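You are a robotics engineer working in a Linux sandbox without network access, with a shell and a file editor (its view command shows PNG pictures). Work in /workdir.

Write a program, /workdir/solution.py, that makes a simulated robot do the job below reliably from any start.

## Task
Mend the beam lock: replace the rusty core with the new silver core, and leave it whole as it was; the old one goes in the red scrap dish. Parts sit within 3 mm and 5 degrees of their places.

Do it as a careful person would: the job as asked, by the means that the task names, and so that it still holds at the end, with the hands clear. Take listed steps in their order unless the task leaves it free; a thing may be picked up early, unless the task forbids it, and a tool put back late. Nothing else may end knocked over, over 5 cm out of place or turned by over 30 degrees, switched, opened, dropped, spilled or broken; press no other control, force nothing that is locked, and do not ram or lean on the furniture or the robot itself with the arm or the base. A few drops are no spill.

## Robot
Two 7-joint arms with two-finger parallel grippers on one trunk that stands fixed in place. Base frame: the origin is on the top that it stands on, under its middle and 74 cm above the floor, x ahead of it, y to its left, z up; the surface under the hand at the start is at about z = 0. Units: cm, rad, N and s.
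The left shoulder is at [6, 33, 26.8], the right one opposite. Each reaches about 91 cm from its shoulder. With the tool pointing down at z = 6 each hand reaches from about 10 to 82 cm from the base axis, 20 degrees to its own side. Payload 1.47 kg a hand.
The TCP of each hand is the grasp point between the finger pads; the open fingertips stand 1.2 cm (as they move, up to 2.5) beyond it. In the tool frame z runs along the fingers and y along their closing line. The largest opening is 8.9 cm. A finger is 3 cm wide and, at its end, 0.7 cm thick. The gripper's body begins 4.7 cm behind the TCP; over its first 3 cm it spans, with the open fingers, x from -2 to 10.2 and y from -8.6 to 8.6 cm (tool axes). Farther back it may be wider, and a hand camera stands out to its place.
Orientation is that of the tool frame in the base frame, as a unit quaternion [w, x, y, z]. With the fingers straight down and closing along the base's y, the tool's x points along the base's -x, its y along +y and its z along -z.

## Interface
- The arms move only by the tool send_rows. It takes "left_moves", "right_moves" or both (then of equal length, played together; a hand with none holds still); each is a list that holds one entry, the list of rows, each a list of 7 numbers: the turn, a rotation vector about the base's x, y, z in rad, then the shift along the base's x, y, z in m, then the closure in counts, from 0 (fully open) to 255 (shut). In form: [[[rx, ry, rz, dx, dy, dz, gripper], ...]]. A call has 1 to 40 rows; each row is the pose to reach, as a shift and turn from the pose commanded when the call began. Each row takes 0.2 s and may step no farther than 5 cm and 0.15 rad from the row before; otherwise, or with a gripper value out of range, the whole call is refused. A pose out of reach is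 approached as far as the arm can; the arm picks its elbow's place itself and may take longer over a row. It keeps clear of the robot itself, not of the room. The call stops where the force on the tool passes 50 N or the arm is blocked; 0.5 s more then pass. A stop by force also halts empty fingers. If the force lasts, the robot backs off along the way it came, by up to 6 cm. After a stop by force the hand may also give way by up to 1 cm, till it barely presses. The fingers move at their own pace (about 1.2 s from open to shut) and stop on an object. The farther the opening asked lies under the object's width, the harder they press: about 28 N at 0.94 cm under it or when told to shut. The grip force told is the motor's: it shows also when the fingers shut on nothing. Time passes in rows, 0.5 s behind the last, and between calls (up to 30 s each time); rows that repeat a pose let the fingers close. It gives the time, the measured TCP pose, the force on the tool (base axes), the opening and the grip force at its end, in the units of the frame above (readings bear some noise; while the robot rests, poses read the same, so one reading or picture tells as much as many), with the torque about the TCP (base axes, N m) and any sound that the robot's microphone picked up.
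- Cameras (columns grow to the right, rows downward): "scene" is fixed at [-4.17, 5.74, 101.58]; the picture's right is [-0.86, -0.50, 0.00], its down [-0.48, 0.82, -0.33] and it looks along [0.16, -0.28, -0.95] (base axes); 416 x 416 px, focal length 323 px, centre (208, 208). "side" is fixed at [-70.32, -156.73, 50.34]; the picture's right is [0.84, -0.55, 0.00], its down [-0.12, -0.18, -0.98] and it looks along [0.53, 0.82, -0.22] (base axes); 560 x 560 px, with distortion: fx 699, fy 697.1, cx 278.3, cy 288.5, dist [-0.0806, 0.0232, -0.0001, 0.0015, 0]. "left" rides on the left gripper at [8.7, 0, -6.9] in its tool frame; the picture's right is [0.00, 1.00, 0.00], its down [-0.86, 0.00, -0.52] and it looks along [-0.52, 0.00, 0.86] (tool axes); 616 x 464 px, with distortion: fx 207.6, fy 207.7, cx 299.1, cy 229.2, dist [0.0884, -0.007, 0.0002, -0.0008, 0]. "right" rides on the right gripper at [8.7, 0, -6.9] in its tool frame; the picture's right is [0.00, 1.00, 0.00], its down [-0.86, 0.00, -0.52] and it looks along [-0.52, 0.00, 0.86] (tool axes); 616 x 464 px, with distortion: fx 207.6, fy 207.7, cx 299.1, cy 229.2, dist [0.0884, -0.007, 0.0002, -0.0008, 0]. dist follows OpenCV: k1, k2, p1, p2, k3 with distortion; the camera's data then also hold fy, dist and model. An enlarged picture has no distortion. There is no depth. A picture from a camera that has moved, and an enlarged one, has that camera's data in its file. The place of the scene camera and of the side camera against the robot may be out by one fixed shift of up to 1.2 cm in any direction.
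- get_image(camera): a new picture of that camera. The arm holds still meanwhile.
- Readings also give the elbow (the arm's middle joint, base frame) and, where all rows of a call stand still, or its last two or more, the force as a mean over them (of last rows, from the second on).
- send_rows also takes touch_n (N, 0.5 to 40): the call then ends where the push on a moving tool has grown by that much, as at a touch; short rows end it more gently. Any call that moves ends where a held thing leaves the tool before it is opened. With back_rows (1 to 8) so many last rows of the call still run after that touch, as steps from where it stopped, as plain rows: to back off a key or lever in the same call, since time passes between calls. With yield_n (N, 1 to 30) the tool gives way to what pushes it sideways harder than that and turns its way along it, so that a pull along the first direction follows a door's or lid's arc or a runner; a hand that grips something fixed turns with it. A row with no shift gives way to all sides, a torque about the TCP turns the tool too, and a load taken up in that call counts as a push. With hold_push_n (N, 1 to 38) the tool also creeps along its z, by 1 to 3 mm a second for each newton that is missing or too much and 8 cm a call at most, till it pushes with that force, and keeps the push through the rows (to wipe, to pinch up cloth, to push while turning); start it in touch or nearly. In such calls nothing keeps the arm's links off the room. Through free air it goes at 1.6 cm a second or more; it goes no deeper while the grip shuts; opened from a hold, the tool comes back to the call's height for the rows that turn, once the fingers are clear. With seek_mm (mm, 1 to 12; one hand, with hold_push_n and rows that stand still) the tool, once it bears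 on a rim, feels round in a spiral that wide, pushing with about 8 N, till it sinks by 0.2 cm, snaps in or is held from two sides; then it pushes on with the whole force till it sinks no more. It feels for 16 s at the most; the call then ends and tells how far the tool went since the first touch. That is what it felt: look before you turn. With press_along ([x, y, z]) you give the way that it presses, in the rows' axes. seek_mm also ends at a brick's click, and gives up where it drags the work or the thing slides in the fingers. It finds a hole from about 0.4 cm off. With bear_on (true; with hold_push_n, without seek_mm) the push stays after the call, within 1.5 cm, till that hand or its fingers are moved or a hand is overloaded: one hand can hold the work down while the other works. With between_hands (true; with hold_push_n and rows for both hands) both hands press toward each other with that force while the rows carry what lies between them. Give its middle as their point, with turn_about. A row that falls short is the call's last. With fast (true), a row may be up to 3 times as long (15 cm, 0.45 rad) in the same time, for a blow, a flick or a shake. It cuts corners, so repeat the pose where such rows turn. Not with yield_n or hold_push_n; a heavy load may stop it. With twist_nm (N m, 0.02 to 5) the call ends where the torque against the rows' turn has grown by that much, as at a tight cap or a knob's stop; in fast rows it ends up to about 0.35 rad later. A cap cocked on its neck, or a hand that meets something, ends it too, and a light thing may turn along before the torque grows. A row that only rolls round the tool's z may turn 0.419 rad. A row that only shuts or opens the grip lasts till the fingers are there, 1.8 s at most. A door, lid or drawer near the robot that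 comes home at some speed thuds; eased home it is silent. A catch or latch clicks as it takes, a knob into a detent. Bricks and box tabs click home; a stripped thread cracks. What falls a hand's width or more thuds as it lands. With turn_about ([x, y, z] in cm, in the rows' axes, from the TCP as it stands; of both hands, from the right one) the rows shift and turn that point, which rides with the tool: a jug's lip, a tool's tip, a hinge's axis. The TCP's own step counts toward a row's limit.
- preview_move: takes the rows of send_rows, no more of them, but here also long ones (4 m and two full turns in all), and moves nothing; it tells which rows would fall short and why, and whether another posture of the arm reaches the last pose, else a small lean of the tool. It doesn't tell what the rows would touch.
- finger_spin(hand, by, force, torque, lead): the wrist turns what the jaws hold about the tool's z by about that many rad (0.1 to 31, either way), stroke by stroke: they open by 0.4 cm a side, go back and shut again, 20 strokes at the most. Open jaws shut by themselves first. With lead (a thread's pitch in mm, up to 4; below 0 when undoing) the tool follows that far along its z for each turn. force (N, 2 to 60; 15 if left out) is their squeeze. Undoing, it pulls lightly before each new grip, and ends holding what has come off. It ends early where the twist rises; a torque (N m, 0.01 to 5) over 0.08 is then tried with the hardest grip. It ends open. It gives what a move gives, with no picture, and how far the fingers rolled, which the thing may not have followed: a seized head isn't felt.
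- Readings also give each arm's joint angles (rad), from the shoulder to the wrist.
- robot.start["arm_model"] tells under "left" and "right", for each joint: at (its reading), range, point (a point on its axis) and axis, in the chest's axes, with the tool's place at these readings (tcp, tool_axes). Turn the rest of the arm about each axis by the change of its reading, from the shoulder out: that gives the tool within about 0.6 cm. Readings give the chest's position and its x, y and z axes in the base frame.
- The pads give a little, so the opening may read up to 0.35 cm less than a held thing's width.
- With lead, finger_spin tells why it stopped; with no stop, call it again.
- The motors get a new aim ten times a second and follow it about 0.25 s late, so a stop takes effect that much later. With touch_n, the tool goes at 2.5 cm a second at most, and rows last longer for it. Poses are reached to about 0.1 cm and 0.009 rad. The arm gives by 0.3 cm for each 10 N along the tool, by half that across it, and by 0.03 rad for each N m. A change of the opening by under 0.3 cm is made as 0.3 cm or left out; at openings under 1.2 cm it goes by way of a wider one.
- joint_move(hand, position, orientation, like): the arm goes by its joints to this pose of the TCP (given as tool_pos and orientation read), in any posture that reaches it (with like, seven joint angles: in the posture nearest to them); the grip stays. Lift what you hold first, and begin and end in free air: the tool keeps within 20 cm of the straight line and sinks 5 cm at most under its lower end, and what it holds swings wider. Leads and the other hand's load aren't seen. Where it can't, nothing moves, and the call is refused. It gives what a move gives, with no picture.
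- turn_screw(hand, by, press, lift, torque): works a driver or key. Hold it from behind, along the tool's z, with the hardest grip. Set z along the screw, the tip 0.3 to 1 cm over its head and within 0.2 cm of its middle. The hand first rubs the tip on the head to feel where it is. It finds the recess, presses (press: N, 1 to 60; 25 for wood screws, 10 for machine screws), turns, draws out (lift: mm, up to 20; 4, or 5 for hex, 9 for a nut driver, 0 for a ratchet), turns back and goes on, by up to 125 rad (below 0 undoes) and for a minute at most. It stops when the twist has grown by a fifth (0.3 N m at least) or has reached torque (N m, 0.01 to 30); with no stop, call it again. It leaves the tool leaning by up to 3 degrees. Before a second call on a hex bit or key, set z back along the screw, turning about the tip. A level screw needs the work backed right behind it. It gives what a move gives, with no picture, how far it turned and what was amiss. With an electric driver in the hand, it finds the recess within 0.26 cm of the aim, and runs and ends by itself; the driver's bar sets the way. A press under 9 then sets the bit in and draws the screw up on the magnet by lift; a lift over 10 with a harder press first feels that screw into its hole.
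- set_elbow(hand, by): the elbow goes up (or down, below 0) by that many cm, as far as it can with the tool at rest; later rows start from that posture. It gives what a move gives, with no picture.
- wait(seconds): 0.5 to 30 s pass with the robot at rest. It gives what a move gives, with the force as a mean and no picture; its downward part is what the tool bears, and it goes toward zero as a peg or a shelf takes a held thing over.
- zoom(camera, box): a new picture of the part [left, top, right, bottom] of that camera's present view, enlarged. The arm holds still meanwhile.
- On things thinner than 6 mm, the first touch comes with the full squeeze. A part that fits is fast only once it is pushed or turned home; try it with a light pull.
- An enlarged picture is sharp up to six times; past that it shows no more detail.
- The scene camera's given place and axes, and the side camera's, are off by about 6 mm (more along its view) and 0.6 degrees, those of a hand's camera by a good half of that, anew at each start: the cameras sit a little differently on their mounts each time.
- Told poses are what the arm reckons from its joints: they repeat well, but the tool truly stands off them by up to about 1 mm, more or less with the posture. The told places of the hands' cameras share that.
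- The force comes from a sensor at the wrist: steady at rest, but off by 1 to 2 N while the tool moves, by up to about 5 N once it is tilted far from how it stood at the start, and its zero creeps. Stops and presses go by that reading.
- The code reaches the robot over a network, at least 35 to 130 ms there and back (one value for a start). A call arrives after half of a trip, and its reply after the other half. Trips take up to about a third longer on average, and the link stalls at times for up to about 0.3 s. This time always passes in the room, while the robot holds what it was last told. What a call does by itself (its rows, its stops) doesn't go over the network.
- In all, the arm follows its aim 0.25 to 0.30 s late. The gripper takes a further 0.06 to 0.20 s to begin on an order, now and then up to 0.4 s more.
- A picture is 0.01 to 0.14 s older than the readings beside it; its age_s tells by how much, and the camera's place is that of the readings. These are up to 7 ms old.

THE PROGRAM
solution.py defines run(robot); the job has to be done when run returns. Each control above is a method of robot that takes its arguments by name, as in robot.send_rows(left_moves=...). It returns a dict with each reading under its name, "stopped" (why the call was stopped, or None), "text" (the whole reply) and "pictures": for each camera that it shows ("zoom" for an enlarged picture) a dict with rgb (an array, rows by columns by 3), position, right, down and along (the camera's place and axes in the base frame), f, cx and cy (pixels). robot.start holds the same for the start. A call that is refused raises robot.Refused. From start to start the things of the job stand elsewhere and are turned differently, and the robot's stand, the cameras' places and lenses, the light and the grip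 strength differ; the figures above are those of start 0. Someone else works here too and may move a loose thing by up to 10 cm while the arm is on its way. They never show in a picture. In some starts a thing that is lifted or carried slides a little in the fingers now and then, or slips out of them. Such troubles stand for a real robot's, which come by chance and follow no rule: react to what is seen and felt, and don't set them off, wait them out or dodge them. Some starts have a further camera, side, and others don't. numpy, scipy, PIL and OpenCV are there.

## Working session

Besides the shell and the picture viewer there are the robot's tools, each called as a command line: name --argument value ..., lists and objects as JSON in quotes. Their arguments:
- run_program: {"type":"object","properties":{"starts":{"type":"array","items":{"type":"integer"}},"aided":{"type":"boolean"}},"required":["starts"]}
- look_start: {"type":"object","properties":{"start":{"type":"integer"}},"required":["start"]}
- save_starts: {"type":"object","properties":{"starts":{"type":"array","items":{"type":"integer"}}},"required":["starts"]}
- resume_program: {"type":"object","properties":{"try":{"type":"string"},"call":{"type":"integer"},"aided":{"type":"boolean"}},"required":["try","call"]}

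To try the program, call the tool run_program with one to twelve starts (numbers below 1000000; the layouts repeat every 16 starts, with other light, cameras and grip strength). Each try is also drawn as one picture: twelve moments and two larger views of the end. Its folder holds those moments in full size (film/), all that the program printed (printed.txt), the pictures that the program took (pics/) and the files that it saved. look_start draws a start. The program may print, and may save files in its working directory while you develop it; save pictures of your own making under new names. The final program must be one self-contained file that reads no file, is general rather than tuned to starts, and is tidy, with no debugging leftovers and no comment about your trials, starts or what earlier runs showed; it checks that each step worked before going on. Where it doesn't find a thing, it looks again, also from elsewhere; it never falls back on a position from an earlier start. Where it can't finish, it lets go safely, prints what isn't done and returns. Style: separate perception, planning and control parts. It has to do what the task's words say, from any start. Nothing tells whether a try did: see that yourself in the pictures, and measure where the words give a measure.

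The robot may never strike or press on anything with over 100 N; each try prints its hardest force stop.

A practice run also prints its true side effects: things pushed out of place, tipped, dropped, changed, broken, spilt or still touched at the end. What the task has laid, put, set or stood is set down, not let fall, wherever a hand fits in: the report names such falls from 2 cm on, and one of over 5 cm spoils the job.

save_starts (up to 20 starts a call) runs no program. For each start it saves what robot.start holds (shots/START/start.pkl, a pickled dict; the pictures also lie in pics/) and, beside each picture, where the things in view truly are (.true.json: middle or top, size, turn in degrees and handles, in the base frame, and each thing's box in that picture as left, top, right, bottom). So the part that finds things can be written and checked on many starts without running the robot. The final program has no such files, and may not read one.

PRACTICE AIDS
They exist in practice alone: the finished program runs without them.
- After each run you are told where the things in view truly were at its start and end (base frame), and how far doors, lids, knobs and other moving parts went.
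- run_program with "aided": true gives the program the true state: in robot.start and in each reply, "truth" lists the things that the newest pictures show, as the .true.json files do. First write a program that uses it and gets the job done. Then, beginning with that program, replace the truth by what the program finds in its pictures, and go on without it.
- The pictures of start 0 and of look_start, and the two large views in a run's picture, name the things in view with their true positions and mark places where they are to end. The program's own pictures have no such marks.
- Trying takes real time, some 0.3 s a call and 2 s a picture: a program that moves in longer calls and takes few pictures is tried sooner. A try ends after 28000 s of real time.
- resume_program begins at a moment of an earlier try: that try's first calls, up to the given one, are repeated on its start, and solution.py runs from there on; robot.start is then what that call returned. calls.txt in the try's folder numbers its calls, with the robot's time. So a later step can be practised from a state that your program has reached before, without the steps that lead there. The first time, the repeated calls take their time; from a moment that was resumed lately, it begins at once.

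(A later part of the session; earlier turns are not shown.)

```bash
cd /workdir; cat src/c_plan.py
```

```text
# =============================================================================
# Planning
# =============================================================================

# The arm stretched upward, from its shoulder: a point on each joint's axis, and the TCP.
JOINT_POINTS = np.array([[0, 0, 0], [0, 0, 0], [0, 0, 0], [5.25, 0, 29.3],
                         [-2.5, 0, 63.55], [-2.5, 0, 63.55], [-10.1, 0, 73.25]])
STRETCHED_TOOL = Pose([-10.1, 0, 88.23], np.diag([-1.0, -1.0, 1.0]))

# Balls that cover the stretched right arm (the left is its mirror image): link, x, y, z, radius.
ARM_BALLS = np.array(
    [[0, 0, 0, z, 5.2] for z in (-24, -20, -16, -12)]
    + [[1, 0, -0.5, -8, 5.2], [1, 0, -1, -4, 5.2], [1, 0, -1.5, 0, 5.4], [1, 0, 3, 0, 5.2]]
    + [[2, 0, 8, 0, 5.4], [2, 0, 8.3, 5, 5.2], [2, 0, 8.3, 10, 5.4], [2, 0, 3, 10, 5.2], [2, 0, -0.5, 10, 5.2],
       [2, 0, 0, 15, 5]]
    + [[3, 0, 0, 20, 5], [3, 2.5, 1.5, 25, 5], [3, 5.25, 3, 29.3, 5], [3, 5.25, -2, 29.3, 5]]
    + [[4, 5.25, -6.5, 29.3, 5], [4, 1.5, -7, 34, 4.6], [4, -2.5, -6.5, 38.5, 4.8], [4, -2.5, -0.5, 38.5, 4.8],
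       [4, -2.5, 0, 43, 4.6]]
    + [[5, -2.5, 0, 48, 4.5], [5, -2.5, -3.5, 53, 3.6], [5, -2.5, -6, 58, 3.4], [5, -2.5, -5.5, 63.55, 4]]
    + [[6, -2.5, 1.5, 63.55, 4.4], [6, -6.3, 0.5, 64, 4.4], [6, -10.1, 0, 64.5, 4.4], [6, -10.1, 0, 68.5, 4.2]])

# Balls that cover the gripper's body and its camera, in the tool frame: x, y, z, radius.
HAND_BALLS = np.array([[0, 0, -15.5, 4.2], [0, 0, -12, 4.2], [0, -1.5, -9, 3.6], [0, 1.5, -9, 3.6],
                       [5, 0, -10, 2.6], [8.5, -1.6, -7.7, 2.3], [8.5, 1.6, -7.7, 2.3]])


def finger_balls(opening):
    """Balls that cover the two fingers and their links, in the tool frame."""
    half, tip = opening / 2, fingertip(opening)
    one = [[0, 3.2 + 0.35 * half, -6, 2.0], [0, 1.9 + 0.85 * half, tip - 5.2, 1.9], [0, half + 0.6, tip - 3, 1.5]]
    one += [[x, half + 0.35, tip - 0.6, 0.6] for x in (-1, 0, 1)]
    return np.vstack([one, np.multiply(one, [1, -1, 1, 1])])


class Hold(enum.Enum):
    """How a part sits in a hand."""
    HEAD = "ready to be fitted"
    END = "so that the other hand can take it by its head"
    BODY = "only good for moving it"


SPARE_OPENING = 1.0
HOVER = 6.0


def approach(tool, height=HOVER):
    return [tool.shifted(height * UP), tool]


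def plumb(tool, over):
    """The pose of the tool nearest to a given one that points straight down, over a point."""
    return Pose([over[0], over[1], tool.pos[2]], spin(UP, (tool @ Pose(rot=DOWN)).yaw) @ DOWN)


def arch(begin, end, turn, bow, rise):
    """Poses in short steps from one to another: up, across with a turn and a bow away from the robot, and down."""
    top = max(begin.pos[2], end.pos[2]) + rise
    first, last = (np.r_[pose.pos[:2], top] for pose in (begin, end))

    def shares(length, angle=0.0):
        return np.linspace(0, 1, 1 + int(np.ceil(max(length / 2.5, angle / 0.13))))[1:]

    return ([begin] + [begin.shifted(share * (first - begin.pos)) for share in shares(top - begin.pos[2])]
            + [Pose(first + share * (last - first) + bow * np.sin(np.pi * share) * X, spin(turn, share) @ begin.rot)
               for share in shares(np.linalg.norm(last - first) + 2 * bow, np.linalg.norm(turn))]
            + [end.shifted((1 - share) * (last - end.pos)) for share in shares(top - end.pos[2])])


class Kinematics:
    """Forward and inverse kinematics of one arm."""

    def __init__(self, start, side):
        model = start["arm_model"][side]
        self.shoulder = np.add(start["chest position"], model["point"][0])
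        self.sense = np.sign(model["axis"][0][2])
        self.axes = [Y if k % 2 else UP * self.sense for k in range(7)]
        self.low, self.high = np.array(model["range"]).T

    def frames(self, joints):
        """How each link has moved from the stretched arm, for many postures: turns and shifts."""
        joints = np.atleast_2d(joints)
        turns, shifts = [np.tile(np.eye(3), (len(joints), 1, 1))], [np.tile(self.shoulder, (len(joints), 1))]
        for axis, point, angle in zip(self.axes, JOINT_POINTS, joints.T):
            turn = turns[-1] @ spin(axis, angle)
            shifts.append(shifts[-1] + turns[-1] @ point - turn @ point)
            turns.append(turn)
        return np.stack(turns, 1), np.stack(shifts, 1)

    def tool(self, joints):
        turns, shifts = self.frames(joints)
        return Pose(shifts[0, 7], turns[0, 7]) @ STRETCHED_TOOL

    def balls(self, joints, opening, load=None):
        """Centres (posture, ball, xyz), radii and links of the balls that cover the arm."""
        hand = np.vstack([HAND_BALLS, finger_balls(opening), np.reshape([] if load is None else load, (-1, 4))])
        links = np.r_[ARM_BALLS[:, 0], np.full(len(hand), 7)].astype(int)
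        points = np.vstack([ARM_BALLS[:, 1:4] * [1, self.sense, 1], STRETCHED_TOOL(hand[:, :3])])
        turns, shifts = self.frames(joints)
        centres = np.einsum("nbij,bj->nbi", turns[:, links], points) + shifts[:, links]
        return centres, np.r_[ARM_BALLS[:, 4], hand[:, 3]], links

    def postures(self, pose, step=0.05):
        """All postures within the joints' ranges that reach a pose, sampled over the last joint."""
        q7 = np.arange(self.low[6], self.high[6], step)
        link6 = pose.rot @ STRETCHED_TOOL.rot.T @ spin(self.axes[6], -q7)
        reach = pose.pos + link6 @ (JOINT_POINTS[5] - STRETCHED_TOOL.pos) - self.shoulder
        upper, fore = JOINT_POINTS[3], JOINT_POINTS[5] - JOINT_POINTS[3]
        cosine = ((reach ** 2).sum(1) - upper @ upper - fore @ fore) / (2 * np.linalg.norm(upper) * np.linalg.norm(fore))
        keep = np.abs(cosine) < 1
        if not keep.any():
            return np.zeros((0, 7))
        q7, link6, along = q7[keep], link6[keep], unit(reach[keep])
        q4 = np.arccos(cosine[keep]) + np.arctan2(upper[0], upper[2]) - np.arctan2(fore[0], fore[2])
        bend = spin(Y, q4)
        own_along = unit(upper + bend @ fore)
        own_across = np.cross(Y, own_along)
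        # The elbow swings about the line to the wrist until the forearm is square to joint 6.
        axis6 = link6[:, :, 1]
        lean = (axis6 * along).sum(1)
        first = axis6 - lean[:, None] * along
        size = np.linalg.norm(first, axis=1) + 1e-9
        first /= size[:, None]
        cosine = -lean * (bend[:, :, 2] * own_along).sum(1) / (size * (bend[:, :, 2] * own_across).sum(1))
        sine = np.sqrt(np.maximum(1 - cosine ** 2, 0))
        found = []
        for swing, flip in itertools.product((1, -1), (1, -1)):
            across = cosine[:, None] * first + swing * sine[:, None] * np.cross(along, first)
            link3 = (np.stack([along, across, np.cross(along, across)], 2)
                     @ np.stack([own_along, own_across, np.cross(own_along, own_across)], 1))
            wrist = np.swapaxes(link3 @ bend, 1, 2) @ link6
            joints = np.c_[self.sense * np.arctan2(flip * link3[:, 1, 2], flip * link3[:, 0, 2]),
                           flip * np.arccos(np.clip(link3[:, 2, 2], -1, 1)),
                           self.sense * np.arctan2(flip * link3[:, 2, 1], -flip * link3[:, 2, 0]), q4,
                           self.sense * np.arctan2(-wrist[:, 0, 1], wrist[:, 1, 1]),
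                           np.arctan2(-wrist[:, 2, 0], wrist[:, 2, 2]), q7]
            found.append(joints[(np.abs(cosine) <= 1) & (self.slack(joints) > 0)])
        return np.vstack(found)

    def slack(self, joints):
        """The least distance of any joint from an end of its range."""
        return np.minimum(joints - self.low, self.high - joints).min(-1)

    def follow(self, joints, pose):
        """Where many postures end when they go to a pose with the least joint motion.

        Also gives how freely each can move there (the Jacobian's least singular value)."""
        joints = np.array(joints, float)
        for _ in range(40):
            turns, shifts = self.frames(joints)
            tcp = turns[:, 7] @ STRETCHED_TOOL.pos + shifts[:, 7]
            left = np.c_[pose.pos - tcp, 25 * rotvec(pose.rot @ np.swapaxes(turns[:, 7] @ STRETCHED_TOOL.rot, 1, 2))]
            axes = np.einsum("nkij,kj->nki", turns[:, :7], np.array(self.axes))
            points = np.einsum("nkij,kj->nki", turns[:, :7], JOINT_POINTS) + shifts[:, :7]
            rates = np.concatenate([np.cross(axes, tcp[:, None] - points), 25 * axes], 2)
            square = np.swapaxes(rates, 1, 2) @ rates
            size = np.linalg.norm(left, axis=1)
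            if np.percentile(size, 90) < 0.01:
                break
            left *= np.minimum(1, 2.5 / (size + 1e-9))[:, None]
            joints += (rates @ np.linalg.solve(square + 0.3 * np.eye(6), left[..., None]))[..., 0]
        freedom = np.sqrt(np.maximum(np.linalg.eigvalsh(square)[:, 0], 0))
        return joints, np.where(size < 0.1, freedom, 0)


class Room:
    """The space that the arms may use, and the boxes in it that they keep clear of."""

    def __init__(self, scene):
        self.scene = scene
        self.low, self.high = np.array([-35.0, -70.0, 0.0]), np.array([68.0, 49.0, 88.0])
        self.fixed = [box([-2, 0, 6], [9.5, 3.5, 6]),       # the camera mast and its foot
                      box([0, 0, 45], [2.2, 2.2, 45], Pose([0, 0, 10], spin(Y, -0.245)))]

    def widen(self, points, by):
        """Takes the space to either side of some points as free of walls."""
        sideways = np.reshape(points, (-1, 3))[:, 1]
        self.low[1], self.high[1] = min(self.low[1], sideways.min() - by), max(self.high[1], sideways.max() + by)

    def to_things(self, points, parts=True, but=None):
        """How far each point is from the nearest box."""
        boxes = self.fixed + [(thing.pose @ frame, half) for thing in self.scene.standing(but)
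                              if parts or not isinstance(thing, Part) for frame, half in thing.boxes]
        if self.scene.leaflet.pose is None:
            boxes.append(box([50, 0, 14], [20, 100, 14]))    # what hasn't been seen yet
        least = np.inf
        for frame, half in boxes:
            out = np.abs(frame.local(points)) - half
            least = np.minimum(least, np.linalg.norm(np.maximum(out, 0), axis=-1) + np.minimum(out.max(-1), 0))
        return least

    def distance(self, points, parts=True, floor=True):
        """How far each point is from the bounds and from the nearest box."""
        to_bounds = np.minimum(points - self.low, self.high - points)[..., :3 if floor else 2].min(-1)
        return np.minimum(to_bounds, self.to_things(points, parts))


class Planner:
    """Chooses postures, and joint paths between them."""

    # Raised and pointing ahead, with the shoulder's bulge turned away from the work.
    REST = np.array([2.4, 0.35, -2.4, 1.75, 0.0, 1.55, 0.0])
    MEETINGS = np.array([[28, 0, 23], [30, 0, 30], [36, 0, 36]])

    def __init__(self, start, room):
        self.arms = {side: Kinematics(start, side) for side in SIDES}
        self.room = room
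        self.random = np.random.default_rng(0)

    def clearance(self, side, joints, opening, other=None, load=None):
        """The least gap of each posture to the room, to the arm itself and to the other arm.

        Without a load (balls in the tool frame) the fingers are at work and may touch things."""
        arm = self.arms[side]
        centres, radii, links = arm.balls(joints, opening, load)
        other_joints, other_opening = other or (self.REST, 0.0)
        theirs, their_radii, _ = self.arms[other_side(side)].balls(other_joints, other_opening)

        def least_gap(one, one_radii, two, two_radii):
            square = (one ** 2).sum(-1)[:, :, None] + (two ** 2).sum(-1)[:, None] - 2 * one @ np.swapaxes(two, 1, 2)
            return (np.sqrt(np.maximum(square, 0)) - one_radii[:, None] - two_radii).min((1, 2))

        travelling = load is not None
        body = (links > 1) & ((radii > 1.6) | travelling)
        gaps = [(self.room.distance(centres[:, body], travelling) - radii[body]).min(1) * (1 if travelling else 2),
                least_gap(centres[:, body], radii[body], theirs, their_radii)]
        for near, far in ((links <= 2, links >= 5), ((links == 3) | (links == 4), links == 7), (links == 0, links == 4)):
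            gaps.append(least_gap(centres[:, near], radii[near], centres[:, far], radii[far]))
        gaps.append(least_gap(centres[:, links == 5], radii[links == 5],
                              centres[:, links == 7], radii[links == 7]) + 2)
        return np.min(gaps, 0)

    def rate(self, side, joints, poses, opening, other):
        """Takes postures through some poses. Gives where they end, and their merits: -1 for those of no use."""
        arm, joints, merit = self.arms[side], np.array(joints), np.ones(len(joints))
        for pose in poses:
            alive = merit > -0.2
            if alive.any():
                there, freedom = arm.follow(joints[alive], pose)
                joints[alive] = there
                merit[alive] = np.min([merit[alive], self.clearance(side, there, opening, other) / 5, (freedom - 1.5) / 7,
                                       arm.slack(there) / 0.35, (1.7 - np.abs(there[:, 1])) / 0.7], 0)
        return joints, np.where(merit > -0.2, merit, -1)

    def worth(self, side, joints, poses, later, opening, other):
        """How well postures serve for some poses and, less weighty, for going on to later ones."""
        joints, now = self.rate(side, joints, poses, opening, other)
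        then = self.rate(side, joints, later, opening, other)[1]
        return np.where(now > -1, np.minimum(now, 0.5) + 0.1 * now + 0.6 * np.clip(then, -0.2, 0.4), -1)

    def starts(self, side, poses, opening, other=None):
        """Postures at the first pose from which the arm can go through all poses, and their merits."""
        joints, merit = self.rate(side, self.arms[side].postures(poses[-1], 0.1), poses[::-1], opening, other)
        return joints[merit > -1], merit[merit > -1]

    def choices(self, side, poses, later, opening, near, other):
        """Such postures with their worth; first those that are good, natural and near to a given one."""
        joints = self.starts(side, poses, opening, other)[0]
        worth = self.worth(side, joints, poses, later, opening, other)
        order = np.argsort(np.abs(joints) @ [0, 0.1, 0, 0, 0.1, 0, 0] + 0.04 * np.linalg.norm(joints - near, axis=1) - worth)
        return joints[order], worth[order]

    def merit(self, side, poses, opening):
        """How well an arm reaches some poses: 1 with ease, under 0 not at all."""
        return self.starts(side, poses, opening)[1].max(initial=-1)

    def ease(self, hand, poses):
        """How well an arm reaches some poses, above all without a change of its posture: 1 at the best."""
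        direct = self.rate(hand.side, hand.joints[None], poses, hand.opening, None)[1][0]
        merit = direct if direct > 0.5 else self.merit(hand.side, poses, hand.opening)
        return min(merit, 0.5) + np.clip(direct, -0.2, 0.5)

    def glides(self, side, joints, begin, end, opening, other, load):
        """Clear ways for the tool from one pose to another, the low and short ones first, with their last postures."""
        arm, turn = self.arms[side], rotvec(end.rot @ begin.rot.T)
        angle = np.linalg.norm(turn)
        turns = [turn, turn * (1 - 2 * np.pi / angle)] if angle > 1 else [turn]
        for turn, bow, rise in itertools.product(turns, (0, 5, 10), (0, 3, 7, 12)):
            way, postures = arch(begin, end, turn, bow, rise), [np.array([joints])]
            for pose in way:
                there, freedom = arm.follow(postures[-1], pose)
                if freedom[0] < 2 or arm.slack(there)[0] < 0.05:
                    break
                postures.append(there)
            else:
                gaps = self.clearance(side, np.vstack(postures[1:]), opening, other, load)
                places = np.array([pose.pos for pose in way])
                # An end may be tighter than the way has to be; the margin grows with the distance from it.
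                margin = np.min([gaps[k] - 0.3 + 0.15 * np.linalg.norm(places - places[k], axis=1) for k in (0, -1)], 0)
                if np.all(gaps > np.minimum(margin, 2.0)):
                    yield way, postures[-1]

    def path(self, side, begin, end, opening, other, load):
        """Postures from begin to end with clear straight stretches between them."""
        arm = self.arms[side]
        at_ends = self.clearance(side, np.array([begin, end]), opening, other, load)

        def clear(a, b):
            joints = np.linspace(a, b, 2 + int(np.abs(b - a).max() / 0.04))
            margin = np.min([np.minimum(gap - 0.4 + 6 * np.linalg.norm(joints - posture, axis=1), 3.0)
                             for gap, posture in zip(at_ends, (begin, end))], 0)
            return np.all(self.clearance(side, joints, opening, other, load) > margin)

        if clear(begin, end):
            return [begin, end]
        trees = [[[begin]], [[end]]]
        for attempt in range(1500):
            spread = 0.3 + attempt / 300
            aim = begin + self.random.random() * (end - begin) + self.random.normal(0, spread, 7)
            aim = np.clip(aim, arm.low + 0.15, arm.high - 0.15)
            grown, waiting = trees[attempt % 2], trees[1 - attempt % 2]
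            branch = min(grown, key=lambda way: np.linalg.norm(way[-1] - aim))
            aim = branch[-1] + (aim - branch[-1]) * min(1, 0.8 / np.linalg.norm(aim - branch[-1]))
            if not clear(branch[-1], aim):
                continue
            grown.append(branch + [aim])
            partner = min(waiting, key=lambda way: np.linalg.norm(way[-1] - aim))
            if clear(aim, partner[-1]):
                way = grown[-1] + partner[::-1]
                return self.shorten(way[::-1] if attempt % 2 else way, clear)
        return None

    def shorten(self, way, clear):
        for _ in range(60):
            if len(way) < 3:
                break
            i, j = np.sort(self.random.choice(len(way) - 1, 2, replace=False))
            a, b = (way[k] + self.random.random() * (way[k + 1] - way[k]) for k in (i, j))
            if clear(a, b):
                way = way[:i + 1] + [a, b] + way[j + 1:]
        short, k = [way[0]], 0
        while k < len(way) - 1:
            k = next(j for j in range(len(way) - 1, k, -1) if j == k + 1 or clear(way[k], way[j]))
            short.append(way[k])
        return short

    # ---- grips and places

    def elbow_room(self, part, tool, width):
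        """The least gap between the things around a part and a gripper that opens over it."""
        balls = np.vstack([finger_balls(min(width + SPARE_OPENING, FULL_OPENING)), HAND_BALLS + [0, 0, 0, 0.5]])
        return (self.room.to_things(tool(balls[:, :3]) + 0.3 * UP, but=part) - balls[:, 3]).min()

    def top_grip(self, part, targets):
        """The hand and the grip that reach an upright part and go on to one of its targets best, and the poses there."""
        options, opening = [], part.width + 1.5
        for side, grip in itertools.product(SIDES, part.grips):
            poses = approach(part.pose @ grip)
            if part.base is None and self.elbow_room(part, poses[-1], part.width) < 0.1:
                continue
            joints = self.starts(side, poses, opening)[0]
            for later in [approach(target @ grip) for target in targets] or [[]]:
                there = self.merit(side, later, opening) if later else 1
                if len(joints) and there > -1:
                    worth = self.worth(side, joints, poses, later, opening, None).max()
                    options.append((worth + min(there, 0.4), side, grip, later))
        return max(options, key=lambda entry: entry[0])[1:] if options else None

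    @staticmethod
    def loose_grips(part):
        """Ways to take a part that lies about: the tool's pose, the width, and the kind of hold that it gives."""
        axis = part.pose.rot[:, 2 if part.stem else 1]
        frame = Pose.level(*part.pose.pos[:2], 0, np.arctan2(axis[1], axis[0]))
        points = frame.local(part.pose(part.shape.points))
        (first, _, lowest), (last, _, _) = points.min(0), points.max(0)
        if part.stem:
            ways = [(part.stem[0] - back, 0, 0, 0, part.stem[1], Hold.END) for back in (1.5, 1.8, 2.1)]
        else:
            ways = [(along, 0, 0, 0, part.width, Hold.END) for along in (-3.6, 3.6) if not part.upright]
        for middle, lean in itertools.product(np.arange(first + 1, last + 0.7, 0.6), (0, -0.45, 0.45)):
            near = np.abs(points[:, 0] - middle) < (0.8 if lean else 1.6)
            ways.append((middle, 0, 0, lean, 2 * np.abs(points[near, 1]).max(), Hold.BODY))
        ways += [((first + last) / 2, aside, np.pi / 2, 0, last - first, Hold.BODY) for aside in (0, -1.1, 1.1)]
        for (along, aside, turn, lean, width, hold), half_turn in itertools.product(ways, (0, np.pi)):
            low_point = Pose([along, aside, lowest + 0.1], spin(UP, turn + half_turn) @ DOWN).turned(Y, lean)
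            yield frame @ low_point @ Pose([1.3 * np.sign(lean), 0, -fingertip(width)]), width, hold

    def loose_grip(self, part, to_hand_over):
        """The hand and the grip that have room at a lying part; if it can be, one that lets the other hand take it."""
        ranked, middle = [], part.pose([0, 0, part.length / 2])
        for tool, width, hold in self.loose_grips(part):
            room = self.elbow_room(part, tool, width)
            rank = (min(room, 0.3) - 0.04 * np.linalg.norm((tool.pos - middle)[:2]) - 2 * (1 + tool.rot[2, 2]) - 0.03 * width
                    - 0.1 * (tool.rot[:, 0] @ part.pose.rot[:, 2] > 0.5) + (hold is Hold.END and to_hand_over and room > 0.15))
            if room > -0.1:
                ranked.append((rank, tool, width, hold))
        options = []
        for rank, tool, width, hold in sorted(ranked, key=lambda entry: -entry[0])[:30]:
            if options and rank + 1.1 < max(entry[0] for entry in options) + 0.1:
                break
            for side in SIDES:
                merit = self.merit(side, approach(tool), width + SPARE_OPENING)
                if merit > -0.1:
                    options.append((rank + 3 * min(merit, 0.35) + 0.05 * merit, side, tool, width, hold))
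        if not options:
            raise Failure(f"the fingers find no room at the {part.name}")
        return max(options, key=lambda entry: entry[0])[1:]

    def bare_spot(self, hand, radius):
        """A pose of the tool, at the slant at which it took its part, over a spot with room for a radius around it."""
        spots = grid(60, 2) + [0, self.room.scene.lock.pose.pos[1], 0]
        spots = spots[(spots[:, 0] > 12) & (spots[:, 0] < 48)]
        columns = np.min([np.linalg.norm((spots - arm.shoulder)[:, :2], axis=1) for arm in self.arms.values()], 0)
        room = np.minimum(self.room.distance(spots + 0.5 * UP, floor=False), columns - 8)
        cost = np.linalg.norm((spots - hand.pose.pos)[:, :2], axis=1) + 15 * np.maximum(radius + 2 - room, 0)
        options, tried = [], []
        for k in np.argsort(cost):
            if len(tried) < 12 and all(np.linalg.norm(spots[k] - old) > 5 for old in tried):
                tried.append(spots[k])
                for yaw in np.array([0, 1, -1, 2, -2, 3, -3, 4]) * np.pi / 4:
                    tool = Pose(spots[k] + 2.7 * UP, spin(UP, yaw) @ hand.slant)
                    options.append((self.ease(hand, approach(tool)) - 0.005 * cost[k] - 0.02 * abs(yaw), tool))
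                    if options[-1][0] > 0.9 - 0.005 * cost[k]:
                        return tool
        return max(options, key=lambda entry: entry[0])[1]

    def lookout(self, point, height, hands):
        """A hand and a pose of its tool from which its camera looks down on a point."""
        options = []
        for away in (0, 6, 12):
            place = np.r_[point[:2] + away * unit(np.subtract([27, 0], point[:2]) + 1e-6), height]
            for hand, yaw in itertools.product(hands, np.arange(4) * np.pi / 2):
                tool = Pose(place, spin(UP, yaw) @ DOWN)
                options.append((self.ease(hand, [tool]) - 0.03 * away - 0.01 * yaw
                                - 0.002 * np.linalg.norm(place - hand.pose.pos), hand, tool))
            if max(entry[0] for entry in options) > 0.75:
                break
        return max(options, key=lambda entry: entry[0])[1:]

    def offer(self, giver):
        """The tool's pose for holding a part out to the other hand, with both tools leaning about alike."""
        part, options = giver.part, []
        theirs = -part.local.rot[:, 2]
        apart = unit(UP - theirs)
        up = 0.3 * X * (theirs[2] < -0.8) - (UP + theirs)
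        up, aside = unit(up - apart * (up @ apart)), apart * (1 if giver.side == "right" else -1)
        for k, (place, lean) in enumerate(itertools.product(self.MEETINGS, (0, -0.5, 0.5))):
            rot = spin(Y, lean) @ np.array([np.cross(aside, up), aside, up])
            tool = Pose(place - rot @ part.local.pos, rot)
            grip = self.head_grip(part, tool)
            options.append((self.ease(giver, [tool]) + 2 * min(self.merit(
                giver.other.side, [grip @ Pose([0, 0, -5]), grip], part.width + 1.3), 0.5) - 0.02 * k, tool))
            if options[-1][0] > 1.7:
                break
        return max(options, key=lambda entry: entry[0])[1]

    @staticmethod
    def head_grip(part, giver, near=None):
        """How to take the head of a part that a tool at a pose holds out: with the camera away from that tool."""
        tools = [giver @ part.local @ grip for grip in part.grips]
        if part.round:
            away = tools[0].rot.T @ giver.rot[:, 2]
            return tools[0].turned(UP, np.arctan2(away[1], away[0]))
        if near:
            return min(tools, key=lambda tool: tool.gap(near)[1])
        return max(tools, key=lambda tool: tool.rot[:, 0] @ (X + UP))
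```

```bash
cd /workdir; cat src/d_control.py
```

```text
# =============================================================================
# Control
# =============================================================================

class Lost(Failure):
    """The held part has left the fingers."""


class Struck(Failure):
    """A travelling arm has met something."""


class Rig:
    """The robot: passes calls on and keeps both hands' readings fresh."""

    def __init__(self, robot, planner):
        self.robot, self.planner = robot, planner
        self.hands = {side: Hand(self, side) for side in SIDES}
        self.sounds = ""

    @property
    def snapped(self):
        return "snap" in self.sounds

    def call(self, control, **arguments):
        reply = getattr(self.robot, control)(**arguments)
        for hand in self.hands.values():
            hand.read(reply)
        self.sounds += str(reply.get("heard") or "")
        return reply


class Hand:
    """One arm with its gripper."""

    def __init__(self, rig, side):
        self.rig, self.side = rig, side
        self.arm = rig.planner.arms[side]
        self.read(rig.robot.start)
        self.aim = self.pose        # the pose last commanded
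        self.closure = 255 * (1 - min(self.opening / FULL_OPENING, 1))
        self.part, self.hold = None, None       # what it holds, and how
        self.width, self.slant = None, DOWN     # the opening and the tool's axes as it took that
        self.stopped = None

    @property
    def other(self):
        return self.rig.hands[other_side(self.side)]

    def read(self, reply):
        if self.side + "_tool_pos" in reply:
            w, x, y, z = reply[self.side + "_orientation"]
            self.pose = Pose(reply[self.side + "_tool_pos"], Rotation.from_quat([x, y, z, w]).as_matrix())
            self.force = np.array(reply[self.side + "_force"], float)
            self.opening = reply[self.side + "_grip_width"]
            self.joints = np.array(reply[self.side + "_joint angles"], float)

    def check_hold(self, reply):
        if self.part and (self.opening < min(0.4 * self.width, self.width - 0.1)
                          or "left the tool" in str(reply["stopped"])):
            part, self.part = self.part, None
            if part.base is self:
                part.lose()
                raise Lost(f"the {part.name} left the fingers")

    # ---- straight moves

    def rows(self, poses):
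        return [[*map(float, np.r_[rotvec(pose.rot @ self.aim.rot.T), (pose.pos - self.aim.pos) / 100, self.closure])]
                for pose in poses]

    def play(self, poses, **options):
        """Goes through some poses, a row each. Tells whether it got to the last without a stop."""
        reply = self.rig.call("send_rows", **{self.side + "_moves": [self.rows(poses)]}, **options)
        arrived = not reply["stopped"] and not any("out of reach" in key for key in reply)
        self.aim, self.stopped = poses[-1] if arrived else self.pose, reply["stopped"]
        if not arrived and not options: log('   rows', reply["text"][:200])
        self.check_hold(reply)
        return arrived

    def move(self, pose, step=1.5, rest=0, **options):
        """Goes straight to a pose, in steps of a length, and rests there for some rows."""
        shift, turn = pose.pos - self.aim.pos, rotvec(pose.rot @ self.aim.rot.T)
        count = int(np.clip(np.ceil(max(np.linalg.norm(shift) / step, np.linalg.norm(turn) / 0.1)), 1, 37))
        return self.play([Pose(self.aim.pos + share * shift, spin(turn, share) @ self.aim.rot)
                          for share in np.arange(1, count) / count] + [pose] * (1 + rest), **options)

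    def slide(self, by, step=1.0, **options):
        return self.move(self.aim.shifted(by), step, **options)

    def settle(self, pose, within=0.07):
        """In free air: goes to a pose and corrects until the readings agree."""
        self.move(pose, rest=1)
        for _ in range(3):
            distance, angle = self.pose.gap(pose)
            if distance < within and angle < 0.012:
                break
            if distance > 0.25 or angle > 0.02:
                self.aim = self.pose
                self.move(pose, rest=1)
            else:
                self.move(self.aim.shifted(0.6 * (pose.pos - self.pose.pos)), rest=1)
        if self.pose.gap(pose)[0] > 0.4 or self.pose.gap(pose)[1] > 0.04:
            raise Failure(f"the {self.side} hand can't reach its pose")

    # ---- the fingers

    def set_opening(self, opening):
        closure = float(np.clip(255 * (1 - opening / FULL_OPENING), 0, 255))
        if closure != self.closure:
            self.closure = closure
            self.move(self.aim, rest=2)

    def grasp(self, part, hold, least, most):
        """Shuts on a part. Tells whether the fingers stopped at a width that it has."""
        self.set_opening(0)
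        if not least < self.opening < most:
            log('   grasp', self.opening, least, most)
            return False
        local = self.aim.inverse() @ part.pose
        if hold is not Hold.BODY:       # the pads bring the part's axis into their middle plane
            axis = local.rot[:, 2]
            squared = Rotation.from_rotvec(np.cross(axis, unit(axis * [1, 0, 1]))).as_matrix()
            local = Pose(local.pos * [1, 0, 1], squared @ local.rot)
        self.slant = self.aim.rot if self.aim.rot[2, 2] < -0.85 else DOWN
        part.put(local, self)
        self.part, self.hold, self.width = part, hold, self.opening
        return True

    def release(self, opening):
        if self.part and self.part.base is self:
            self.part.put(self.part.pose)
        self.part = None
        self.set_opening(opening)

    # ---- moves in contact

    def press(self, limit, zero, floor):
        """Pushes down in small steps, easing off side loads, until a snap, a force limit or a height."""
        load = self.force - zero
        for _ in range(45):
            if self.rig.snapped or self.pose.pos[2] < floor:
                break
            self.slide([0.02 * load[0], 0.02 * load[1], -0.1])
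            load = self.force - zero
            if load[2] > limit:
                break
        log('   press', load, self.pose.pos[2] - floor, self.rig.sounds)
        self.move(self.pose)

    def feel_down(self, floor):
        """Goes down gently until the tool bears on something. Tells whether it does above a height."""
        zero = self.force
        if self.slide((floor - self.aim.pos[2]) * UP, 0.1, touch_n=4):
            return False
        log('   touch', self.force - zero, self.pose.pos[2] - floor)
        self.press(5, zero, floor)
        return True

    # ---- long moves

    @property
    def load(self):
        """Balls that cover the held part, in the tool frame."""
        return [[*self.part.local(ball[:3]), ball[3]] for ball in self.part.balls] if self.part else []

    def travel(self, poses, later=(), beside_other=False):
        """Goes to the first pose, in a posture from which the others are in reach, and later ones if it can be."""
        planner = self.rig.planner
        if not beside_other:
            self.other.rest()
        other = (self.other.joints, self.other.opening)
        postures, worths = planner.choices(self.side, poses, later, self.opening, self.joints, other)

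        def serves(joints, best):
            worth = planner.worth(self.side, joints, poses, later, self.opening, other)[0]
            if worth <= max(best - (0.45 if self.part else 0.2), min(best - 0.1, 0.3)): log('   worth', worth, best)
            return worth > max(best - (0.45 if self.part else 0.2), min(best - 0.1, 0.3))

        if len(postures):
            ways = planner.glides(self.side, self.joints, self.aim, poses[0], self.opening, other, self.load)
            way, guess = next(((way, joints) for way, joints in itertools.islice(ways, 3) if serves(joints, worths[0])), (None, None))
            if way and self.glide(way) and not log('   glided', self.side, len(way), self.joints - guess[0]) and serves(self.joints[None], worths[0]) and self.can_reach(poses):
                return self.settle(poses[0], 0.2)
        tried = []
        for joints, worth in zip(postures, worths):
            if len(tried) < 5 and all(np.abs(joints - old).max() > 0.5 for old in tried):
                tried.append(joints)
                log('   by joints', self.side, self.part and self.part.name, self.joints, joints, worth)
                if self.go_by_joints(joints) and serves(self.joints[None], worth) and self.can_reach(poses):
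                    return self.settle(poses[0], 0.2)
        raise Failure(f"the {self.side} arm finds no way to {np.round(poses[-1].pos)}")

    def glide(self, way):
        """Takes the tool along a way. Tells whether the arm could follow it."""
        for k in range(0, len(way), 20):
            if not self.play(way[k:k + 20]):
                if self.stopped:
                    nearest = min(range(1, len(way)), key=lambda j: way[j].gap(self.pose)[0])
                    self.give_way(way[nearest].pos - way[nearest - 1].pos)
                return False
        return True

    def give_way(self, motion):
        """Backs off from something that stopped the arm, and keeps clear of that place from now on."""
        ahead, place = unit(motion - 1e-3 * UP), self.pose.pos
        self.rig.planner.room.fixed.append(box(place + 3 * ahead, [1, 1, 1]))
        self.slide(-5 * ahead, touch_n=10)
        raise Struck(f"the {self.side} arm met something at {np.round(place)}")

    def can_reach(self, poses):
        text = self.rig.call("preview_move", **{self.side + "_moves": [self.rows(poses)]})["text"]
        if "every row is in reach" not in text: log('   preview', text[:300])
        return "every row is in reach" in text

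    def rest(self):
        goal = np.r_[Planner.REST[:6], self.joints[6]]
        if np.abs(self.joints - goal).max() > 0.3 and not self.go_by_joints(goal):
            raise Failure(f"the {self.side} arm can't get out of the way")

    def go_by_joints(self, goal):
        """Takes the tool to where a posture has it; plans anew where the arm strays from the path."""
        for _ in range(4):
            way = self.rig.planner.path(self.side, self.joints, goal, self.opening,
                                        (self.other.joints, self.other.opening), self.load)
            if way is None:
                return False
            steps = [joints for a, b in zip(way, way[1:])
                     for joints in np.linspace(a, b, 2 + int(np.abs((b - a) * STEP_WEIGHTS).max()))[1:]]
            if all(self.step_by_joints(joints) for joints in steps):
                break
        distance, angle = self.pose.gap(self.arm.tool(goal))
        return distance < 1 and angle < 0.05

    def step_by_joints(self, joints):
        pose, before = self.arm.tool(joints), self.pose
        x, y, z, w = Rotation.from_matrix(pose.rot).as_quat().tolist()
        try:
            reply = self.rig.call("joint_move", hand=self.side, position=pose.pos.tolist(),
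                                  orientation=[w, x, y, z], like=joints.tolist())
        except self.rig.robot.Refused as e:
            log('   refused', e, self.joints, joints)
            return False
        self.aim = self.pose if reply["stopped"] else pose
        if reply["stopped"] or np.abs(self.joints - joints).max() > 0.3: log('   jm', reply["stopped"], self.joints - joints)
        self.check_hold(reply)
        if reply["stopped"]:
            self.give_way(pose.pos - before.pos)
        return np.abs(self.joints - joints).max() < 0.5


STEP_WEIGHTS = np.array([1.25, 1.25, 1.25, 1.25, 1, 1, 0.6])
```

```bash
cd /workdir; cat src/e_job.py; cat dev/hook.py
```

```text
# =============================================================================
# The job
# =============================================================================

class Job:
    ATTEMPTS = 7
    SURVEY_HEIGHT = 37.0
    SURVEY_PLACES = [(25, -12), (25, 12), (25, -42), (25, 42), (30, -27), (30, 27), (30, 0)]

    # Where to try for a hole, around the place at which it was seen.
    POKES = np.vstack([np.zeros(3), circle(0.15, 0)[::4], circle(0.28, 0)[2::4]])

    def __init__(self, robot):
        self.scene = Scene()
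        self.room = Room(self.scene)
        self.planner = Planner(robot.start, self.room)
        self.eyes = Eyes(robot, self.scene)
        self.rig = Rig(robot, self.planner)
        self.hands = self.rig.hands

    def steps(self):
        scene = self.scene
        return [("find the lock, the stand, the dish and the new core", self.survey),
                ("take the key out", lambda: self.park(scene.key)),
                ("take the ring pin out", lambda: self.park(scene.pin)),
                ("take the plate off", lambda: self.park(scene.plate)),
                ("put the rusty core in the scrap dish", self.scrap),
                ("fit the new core", lambda: self.fit(scene.new_core)),
                ("fit the plate", lambda: self.fit(scene.plate)),
                ("fit the ring pin", lambda: self.fit(scene.pin)),
                ("fit the key", lambda: self.fit(scene.key)),
                ("take the hands away", self.withdraw)]

    def do(self):
        """Does the steps in their order. Gives the names of those that aren't done, and why."""
        steps = self.steps()
        for k, (name, step) in enumerate(steps):
            log(name)
            try:
                self.attempt(step)
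            except (Failure, self.rig.robot.Refused) as trouble:
                self.give_up()
                return [name for name, _ in steps[k:]], trouble
        return [], None

    def give_up(self):
        """Sets down what the hands hold and takes them away, as far as that can be done."""
        for step in [functools.partial(self.let_go, hand) for hand in self.hands.values()] + [self.withdraw]:
            with contextlib.suppress(Failure, self.rig.robot.Refused):
                self.attempt(step)

    def attempt(self, step):
        """Does a step. After a mishap it begins anew, from where things then are."""
        for left in reversed(range(self.ATTEMPTS)):
            try:
                return step()
            except Failure as trouble:
                log('  TROUBLE', trouble)
                if not left:
                    raise

    # ---- looking

    def survey(self):
        scene = self.scene
        for hand in self.hands.values():
            self.room.widen(hand.arm.balls(hand.joints, hand.opening)[0], 5)
            if hand.pose.pos[2] < self.SURVEY_HEIGHT:
                hand.slide((self.SURVEY_HEIGHT - hand.pose.pos[2]) * UP, 3)
        fixtures = [scene.lock, scene.leaflet, scene.stand, scene.dish]
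        for k, (x, y) in enumerate(self.SURVEY_PLACES):
            missing = [thing for thing in fixtures if thing.pose is None]
            hand = self.hands["left" if y > 0 else "right"]
            if k < 2 or (missing and y + 15 < self.room.high[1]):
                hand.travel([Pose([x, y, self.SURVEY_HEIGHT], DOWN)])
                if k < 2:
                    self.calibrate(hand)
                for thing in missing:
                    if self.eyes.discover(hand, thing, np.array([x, y, 0]), 28) and thing is scene.lock:
                        self.room.widen(thing.pose.pos, 60)
        for thing in fixtures:
            if thing.pose is None:
                raise Failure(f"the {thing.name} isn't seen")
        self.find(scene.new_core, scene.stand.pose.pos)

    def calibrate(self, hand):
        """Shows a camera its own fingers, against another background if the first won't do."""
        level = hand.aim
        for lean in (0, 0.35):
            hand.move(level.turned(Y, lean))
            sights = []
            for opening in (7.5, 4.5, 1.5):
                hand.set_opening(opening)
                sights += self.eyes.finger_sights(hand)
            hand.set_opening(7.5)
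            hand.move(level)
            if self.eyes.calibrate(hand.side, sights):
                return
        raise Failure(f"the {hand.side} camera doesn't make out its fingers")

    def find(self, thing, near):
        """Looks for a thing around a point, then all over the table."""
        middle = self.scene.lock.pose.pos[1]
        elsewhere = sorted((np.array([24, middle + aside, 0]) for aside in (0, -24, 24, -46, 46)),
                           key=lambda point: np.linalg.norm(point - near))
        hands = [hand for hand in self.hands.values() if hand.part] or self.hands.values()
        for point, height, radius in [(near, 26, 12), (near, 35, 17)] + [(point, 35, 17) for point in elsewhere]:
            hand, tool = self.planner.lookout(point, height, hands)
            if not hand.part:
                hand.set_opening(7.5)
            hand.travel([tool])
            if self.eyes.discover(hand, thing, point * [1, 1, 0], radius):
                return
        raise Failure(f"the {thing.name} isn't seen")

    def recover(self, part):
        """Finds a part that has gone missing: in a socket near where it last was, or lying about."""
        for socket in (part.home, part.berth):
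            if socket and np.linalg.norm((socket.base.pose(socket.seats[0].pos) - part.trace)[:2]) < 2:
                hand, tool = self.planner.lookout(part.trace, 19, self.hands.values())
                hand.set_opening(7.5)
                hand.travel([tool])
                self.check(hand, socket.base)
                if self.eyes.measure_seat(hand, part, socket, socket.seats[0]):
                    return
        self.find(part, part.trace)

    def check(self, hand, thing, at=None):
        """Measures a thing from near. If it isn't there, finds it and has the step begin anew."""
        if not self.eyes.locate(hand, thing, at):
            if isinstance(thing, Part):
                thing.lose()
            else:
                self.find(thing, thing.pose.pos)
            raise Failure(f"the {thing.name} is not where it was")

    # ---- the steps

    def park(self, part):
        """Takes a part off the lock and puts it in its hole in the stand, or on the table."""
        if part.pose is None:
            self.recover(part)
        if part.base is self.scene.stand or (part.base is None and part.pose.pos[2] < 2):
            return
        socket = part.berth
        hand = self.fetch(part, [socket.base.pose @ seat for seat in socket.seats] if socket else [], False)
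        if socket and hand.hold is Hold.HEAD:
            self.insert(hand, socket)
        else:
            self.lay_aside(hand)

    def scrap(self):
        part, dish = self.scene.old_core, self.scene.dish

        def in_dish():
            return np.all(np.abs(dish.pose.local(part.pose(part.spot))) < [6.3, 4.8, 3.5])

        if part.pose is None:
            self.recover(part)
        if part.base is None and in_dish():
            return
        places = [Pose([x, y, 0.4], spin(UP, yaw)) for x, y in ((0, 0), (-2, -1), (2, 1), (2, -1), (-2, 1))
                  for yaw in np.arange(4) * np.pi / 2]
        hand = self.fetch(part, [dish.pose @ place for place in places[:4]], False)
        tool = max((Pose(place.pos + 5 * UP, place.rot @ hand.slant) for place in places),
                   key=lambda tool: self.planner.ease(hand, approach(dish.pose @ tool)) - 0.1 * np.linalg.norm(tool.pos[:2]))
        hand.travel(approach(dish.pose @ tool, 8))
        self.check(hand, dish)
        self.set_down(hand, dish.pose @ tool, 0.4)
        if not in_dish():
            raise Failure(f"the {part.name} lies beside the dish")

    def fit(self, part):
        socket = part.home
        hand = self.fetch(part, [socket.base.pose @ seat for seat in socket.seats], True)
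        self.insert(hand, socket)

    def withdraw(self):
        for hand in self.hands.values():
            hand.rest()

    def let_go(self, hand):
        if hand.part:
            self.lay_aside(hand)

    # ---- taking

    def fetch(self, part, targets, by_its_head):
        """Gets a part into a hand; where it can't be taken as it is needed, lays it elsewhere first. Gives that hand."""
        for _ in range(4):
            if part.pose is None:
                self.recover(part)
            if part.base not in self.hands.values():
                grip = part.upright and self.planner.top_grip(part, targets)
                if grip:
                    self.take(part, *grip)
                elif part.base:
                    raise Failure(f"no hand reaches the {part.name}")
                else:
                    self.pick_up(part, by_its_head)
            if by_its_head and part.base.hold is Hold.END:
                self.hand_over(part)
            if part.base.hold is Hold.HEAD or not by_its_head:
                return part.base
            self.lay_aside(part.base)
        raise Failure(f"the {part.name} can't be taken by its head")

    def take(self, part, side, grip, later):
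        """Takes an upright part from above, and draws it straight up."""
        hand, base = self.hands[side], part.base
        hand.set_opening(part.width + (1.5 if base else SPARE_OPENING))
        hand.travel(approach(plumb(part.pose @ grip, part.pose(part.length * UP))), later)
        if base is self.scene.stand:
            self.check(hand, base, part.local(2 * UP))
            self.confirm(hand, part, part.berth)
        else:
            self.check(hand, base or part)
        self.close_on(hand, part, plumb(part.pose @ grip, part.pose(0.8 * part.length * UP)), part.width, Hold.HEAD)
        self.rig.sounds = ""
        zero = hand.force
        hand.slide(1.2 * UP, 0.15)
        log('  pulled', part.name, hand.side, hand.force - zero, self.rig.sounds)
        hand.slide((HOVER - 1.2) * UP)
        if base is self.scene.stand:
            self.eyes.measure_hold(hand, sure_of_height=True)

    def pick_up(self, part, to_hand_over):
        """Takes a part that lies about."""
        side, tool, width, hold = self.planner.loose_grip(part, to_hand_over)
        hand, before = self.hands[side], part.pose
        hand.set_opening(width + SPARE_OPENING)
        hand.travel(approach(tool))
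        self.check(hand, part)
        turn = rotvec(part.pose.rot @ before.rot.T)[2]
        log('  pick', side, part.pose.local(tool.pos), tool.rot[2, 2], width, hold)
        self.close_on(hand, part, Pose(part.pose(before.local(tool.pos)), spin(UP, turn) @ tool.rot), width, hold)
        hand.slide(HOVER * UP)

    def close_on(self, hand, part, tool, width, hold):
        opening, slack = hand.opening, 0.06 + width * (0.35 if hold is Hold.BODY else 0.14)
        hand.settle(tool.shifted(3 * UP))
        hand.move(tool, 0.4, touch_n=5)
        log('   closing', hand.pose.pos - tool.pos, hand.stopped)
        if hand.stopped and hand.pose.pos[2] < tool.pos[2] + 0.3:       # the fingertips are on the ground
            hand.move(hand.pose.shifted(0.08 * UP))
        if hand.stopped or not hand.grasp(part, hold, width - slack, width + slack):
            hand.set_opening(opening)
            hand.move(tool.shifted(HOVER * UP))
            raise Failure(f"the fingers missed the {part.name}")

    def hand_over(self, part):
        """The hand that holds a part by its end holds it out, and the other takes it by its head."""
        giver = part.base
        taker, opening = giver.other, part.width + 1.3
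        giver.travel([self.planner.offer(giver)])
        taker.set_opening(opening)
        tool = self.planner.head_grip(part, giver.pose)
        taker.travel([tool @ Pose([0, 0, -5]), tool], beside_other=True)
        if not self.eyes.measure_offer(taker, part):
            raise Failure(f"the {part.name} isn't seen in the {giver.side} hand")
        tool = self.planner.head_grip(part, giver.pose, tool)
        taker.settle(tool @ Pose([0, 0, -2.5]))
        if not (taker.move(tool, 0.3, touch_n=6) and taker.grasp(part, Hold.HEAD, part.width - 0.15, part.width + 0.15)):
            taker.set_opening(opening)
            taker.move(tool @ Pose([0, 0, -5]))
            raise Failure(f"the {taker.side} hand missed the {part.name}")
        log('  both', giver.force, taker.force)
        giver.release(giver.width + 1.5)
        giver.move(giver.aim @ Pose([0, 0, -7]))
        taker.move(taker.aim @ Pose([0, 0, -2]))
        self.eyes.measure_hold(taker, sure_of_height=True)

    # ---- putting

    def lay_aside(self, hand):
        """Sets the held part down on a bare spot of the table."""
        part = hand.part
        tool = self.planner.bare_spot(hand, part.size)
        hand.travel(approach(tool, 9))
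        patch = plumb(tool, (tool @ part.local)([0, 0, part.length / 2])).shifted(-tool.pos[2] * UP)
        if not self.eyes.is_bare(hand, patch, [0.8 * part.size, 3.2]):
            self.room.fixed.append(box(patch.pos, [2, 2, 2]))
            raise Failure("the spot on the table is taken")
        self.set_down(hand, tool, 0)

    def set_down(self, hand, tool, ground):
        """Lowers the held part at a pose of the tool until it touches the ground, lets go and sees where it lies."""
        part = hand.part
        tips = [[x, 0, fingertip(hand.opening)] for x in (-1.3, 1.3)]
        lowest = tool(np.vstack([part.local(part.shape.points), tips]))[:, 2].min()
        tool = tool.shifted((ground - lowest) * UP)
        if hand.move(tool.shifted(1.8 * UP), 0.5, touch_n=5):
            hand.move(tool.shifted(-1.0 * UP), 0.1, touch_n=4)
        log('  set down', part.name, hand.pose.pos - tool.pos)
        if hand.pose.pos[2] > tool.pos[2] + 1.6:
            hand.move(tool.shifted(HOVER * UP))
            raise Failure(f"something is in the way of the {part.name}")
        hand.move(hand.pose.shifted(0.03 * UP))
        hand.release(hand.width + 1.2)
        hand.slide((HOVER + 3) * UP)
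        hand.set_opening(7.5)
        part.lose()
        if not self.eyes.discover(hand, part, part.trace * [1, 1, 0], 5):
            raise Failure(f"the {part.name} isn't seen where it was set down")

    def insert(self, hand, socket):
        """Puts the held part into a socket, and sees that it sits there."""
        part, base = hand.part, socket.base
        seat = max(socket.seats, key=lambda seat: self.planner.ease(hand, approach(base.pose @ seat @ part.local.inverse())))
        hand.travel(approach(base.pose @ seat @ part.local.inverse(), socket.depth + 4.5))
        self.check(hand, base, seat(socket.depth * UP))
        self.eyes.measure_hold(hand, sure_of_height=False)
        zero, self.rig.sounds = hand.force, ""
        floor = self.enter(hand, base.pose @ seat, socket.depth).pos[2] - 0.7
        if socket is part.home:
            hand.press(18 if socket.snaps else 10, zero, floor)
        if part.round and not self.rig.snapped:
            self.find_keyway(hand, zero, floor)
        hand.release(part.width + 1.3)
        part.put(seat, base)
        hand.aim = hand.pose
        hand.slide(3.4 * UP)
        if socket.snaps and not self.rig.snapped:
            self.press_home(hand, part)
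        hand.move(plumb(hand.aim, hand.aim.pos).shifted(3 * UP))
        hand.set_opening(part.width + 2)
        self.check(hand, base, seat(socket.depth * UP))
        self.confirm(hand, part, socket)
        if socket is part.home:
            distance, angle = seat.gap(part.local)
            log('  seated', distance, angle, self.rig.sounds)
            if (socket.snaps and not self.rig.snapped) or distance > 0.3 or angle > 0.12:
                raise Failure(f"the {part.name} isn't home")
            part.put(seat, base)

    def confirm(self, hand, part, socket):
        seat = min(socket.seats, key=lambda seat: seat.gap(part.local)[1])
        if not self.eyes.measure_seat(hand, part, socket, seat):
            part.lose()
            raise Failure(f"the {part.name} isn't in the {socket.base.name}")

    def enter(self, hand, seat, depth):
        """Lowers the held part into a hole, trying around it if it meets the rim. Gives the tool's pose at the seat."""
        part = hand.part
        for k, poke in enumerate([np.zeros(3), *self.POKES]):
            tool = seat.shifted(poke) @ part.local.inverse()
            hand.settle(tool.shifted((depth + (0.5 if k else 1.0)) * UP), 0.05)
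            touched = hand.feel_down(tool.pos[2] - 0.8)
            short = hand.pose.pos[2] - tool.pos[2]
            log('  insert', part.name, poke, short, self.rig.sounds)
            if touched and short < depth / 2:
                return tool
            hand.slide((depth + 0.8 - min(short, depth)) * UP, 0.3)
            if not touched:
                break
            if k == 0:      # it stood on the rim, which tells how far it sticks out of the fingers
                part.local = part.local.shifted(np.clip(short - depth, -0.25, 1) * UP)
                hand.slide(3 * UP)
                self.eyes.measure_hold(hand, sure_of_height=True)
        hand.slide(4 * UP)
        raise Failure(f"the {part.name} doesn't find its hole")

    def find_keyway(self, hand, zero, floor):
        """Turns a core to and fro under a light push until its lugs catch in their slots, then pushes again."""
        first, axis = hand.pose.shifted(-0.15 * UP), Pose(hand.part.pose.pos)
        for angles in (np.arange(0, 0.2, 0.02), np.arange(0.18, -0.2, -0.02), np.arange(-0.18, 0.01, 0.02)):
            if not hand.play([nudged(first, axis, [0, 0, 0, 0, 0, angle]) for angle in angles], twist_nm=0.1):
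                hand.move(nudged(hand.aim, axis, [0, 0, 0, 0, 0, 2 * (angles[0] - angles[1])]))
                break
        log('   twisted', rotvec(hand.pose.rot @ first.rot.T), hand.pose.pos - first.pos)
        hand.press(18, zero, floor)

    def press_home(self, hand, part):
        """Presses on top of a part with the fingertips; on the plate, to either side of the core."""
        opening = 1.9 if part is self.scene.plate else 0
        top = part.pose((part.length + fingertip(opening)) * UP)
        top = plumb(Pose(top, hand.aim.rot), top)
        hand.set_opening(opening)
        hand.settle(top.shifted(1.5 * UP))
        zero = hand.force
        if hand.feel_down(top.pos[2] - 0.6):
            hand.press(38, zero, top.pos[2] - 0.6)
        hand.move(top.shifted(3 * UP))


def run(robot):
    undone, trouble = Job(robot).do()
    if undone:
        print(f"Stopped because {trouble}. Not done: {'; '.join(undone)}.")
    else:
        print("The new core is in the lock, the lock is whole again, and the rusty core is in the scrap dish.")


import pickle,time
np.set_printoptions(precision=2,suppress=True,linewidth=160)
OUT=open('log.txt','w')
def log(*a): print(*[round(float(x),2) if isinstance(x,(float,np.floating)) else x for x in a],file=OUT,flush=True)
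LOG=[];TRUTH={};CALLS=[0]
NAMES={'beam lock':'carrier beam','stand':'core stand','scrap dish':'red scrap dish','leaflet':'beam lock leaflet','key':'blue key','ring pin':'ring pin','plate':'retaining plate','rusty core':'rusty core','new core':'new silver core'}
def pp(p): return None if p is None else (p.pos,p.rot)
def note(tag,hand,thing,view,pose,support):
    t=TRUTH.get(NAMES[thing.name]); e=''
    if t and pose is not None:
        c=pose([0,0,thing.length/2]) if isinstance(thing,Part) else pose([0,9.65,0]) if thing.name=='leaflet' else pose.pos
        e=f"err {(c-t['centre'])[:3 if isinstance(thing,Part) else 2]} yaw {(np.degrees(pose.yaw)-t['yaw']+180)%360-180:.1f} tilt {np.degrees(np.arccos(min(1,pose.rot[2,2]))):.1f}/{t['tilt']}"
    log(f'   [{view.index}]',tag,hand.side[0],thing.name,support,e)
    LOG[view.index]['notes'].append(dict(tag=tag,name=thing.name,pose=pp(pose),support=support,fitted=[p.name for p in JOB[0].scene.things if p.base is thing is JOB[0].scene.lock]))
_view=Eyes.view
def view(s,hand,point,radius,subjects=()):
    v=_view(s,hand,point,radius,subjects); v.index=len(LOG); known=s.scene.known()
    LOG.append(dict(side=hand.side,png=cv2.imencode('.png',v.rgb)[1],f=v.focal,centre=v.centre,camera=pp(v.camera),point=np.array(point),radius=radius,subjects=[t.name for t in subjects],
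      scene={t.name:(pp(t.local),t.base and (getattr(t.base,'name',None) or t.base.side)) for t in known},hands={h.side:(pp(h.pose),h.opening,h.joints) for h in (hand,hand.other)},truth=dict(TRUTH),notes=[],call=CALLS[0]))
    return v
Eyes.view=view
JOB=[]
_init=Job.__init__
def init(s,robot): _init(s,robot); JOB.append(s)
Job.__init__=init
class Spy:
    def __init__(s,r): s._r=r; s.start=r.start; s.Refused=r.Refused
    def __getattr__(s,n):
        def f(**k):
            CALLS[0]+=1
            o=getattr(s._r,n)(**k)
            for t in o.get('truth') or []: TRUTH[t['name']]=t
            return o
        return f
_run=run
def run(robot):
    try: _run(Spy(robot))
    finally:
        pickle.dump(LOG,open('log.pkl','wb')); OUT.close()
        print(''.join(l for l in open('log.txt') if 'TROUBLE' in l)[:600],'cpu',round(time.process_time()))
```

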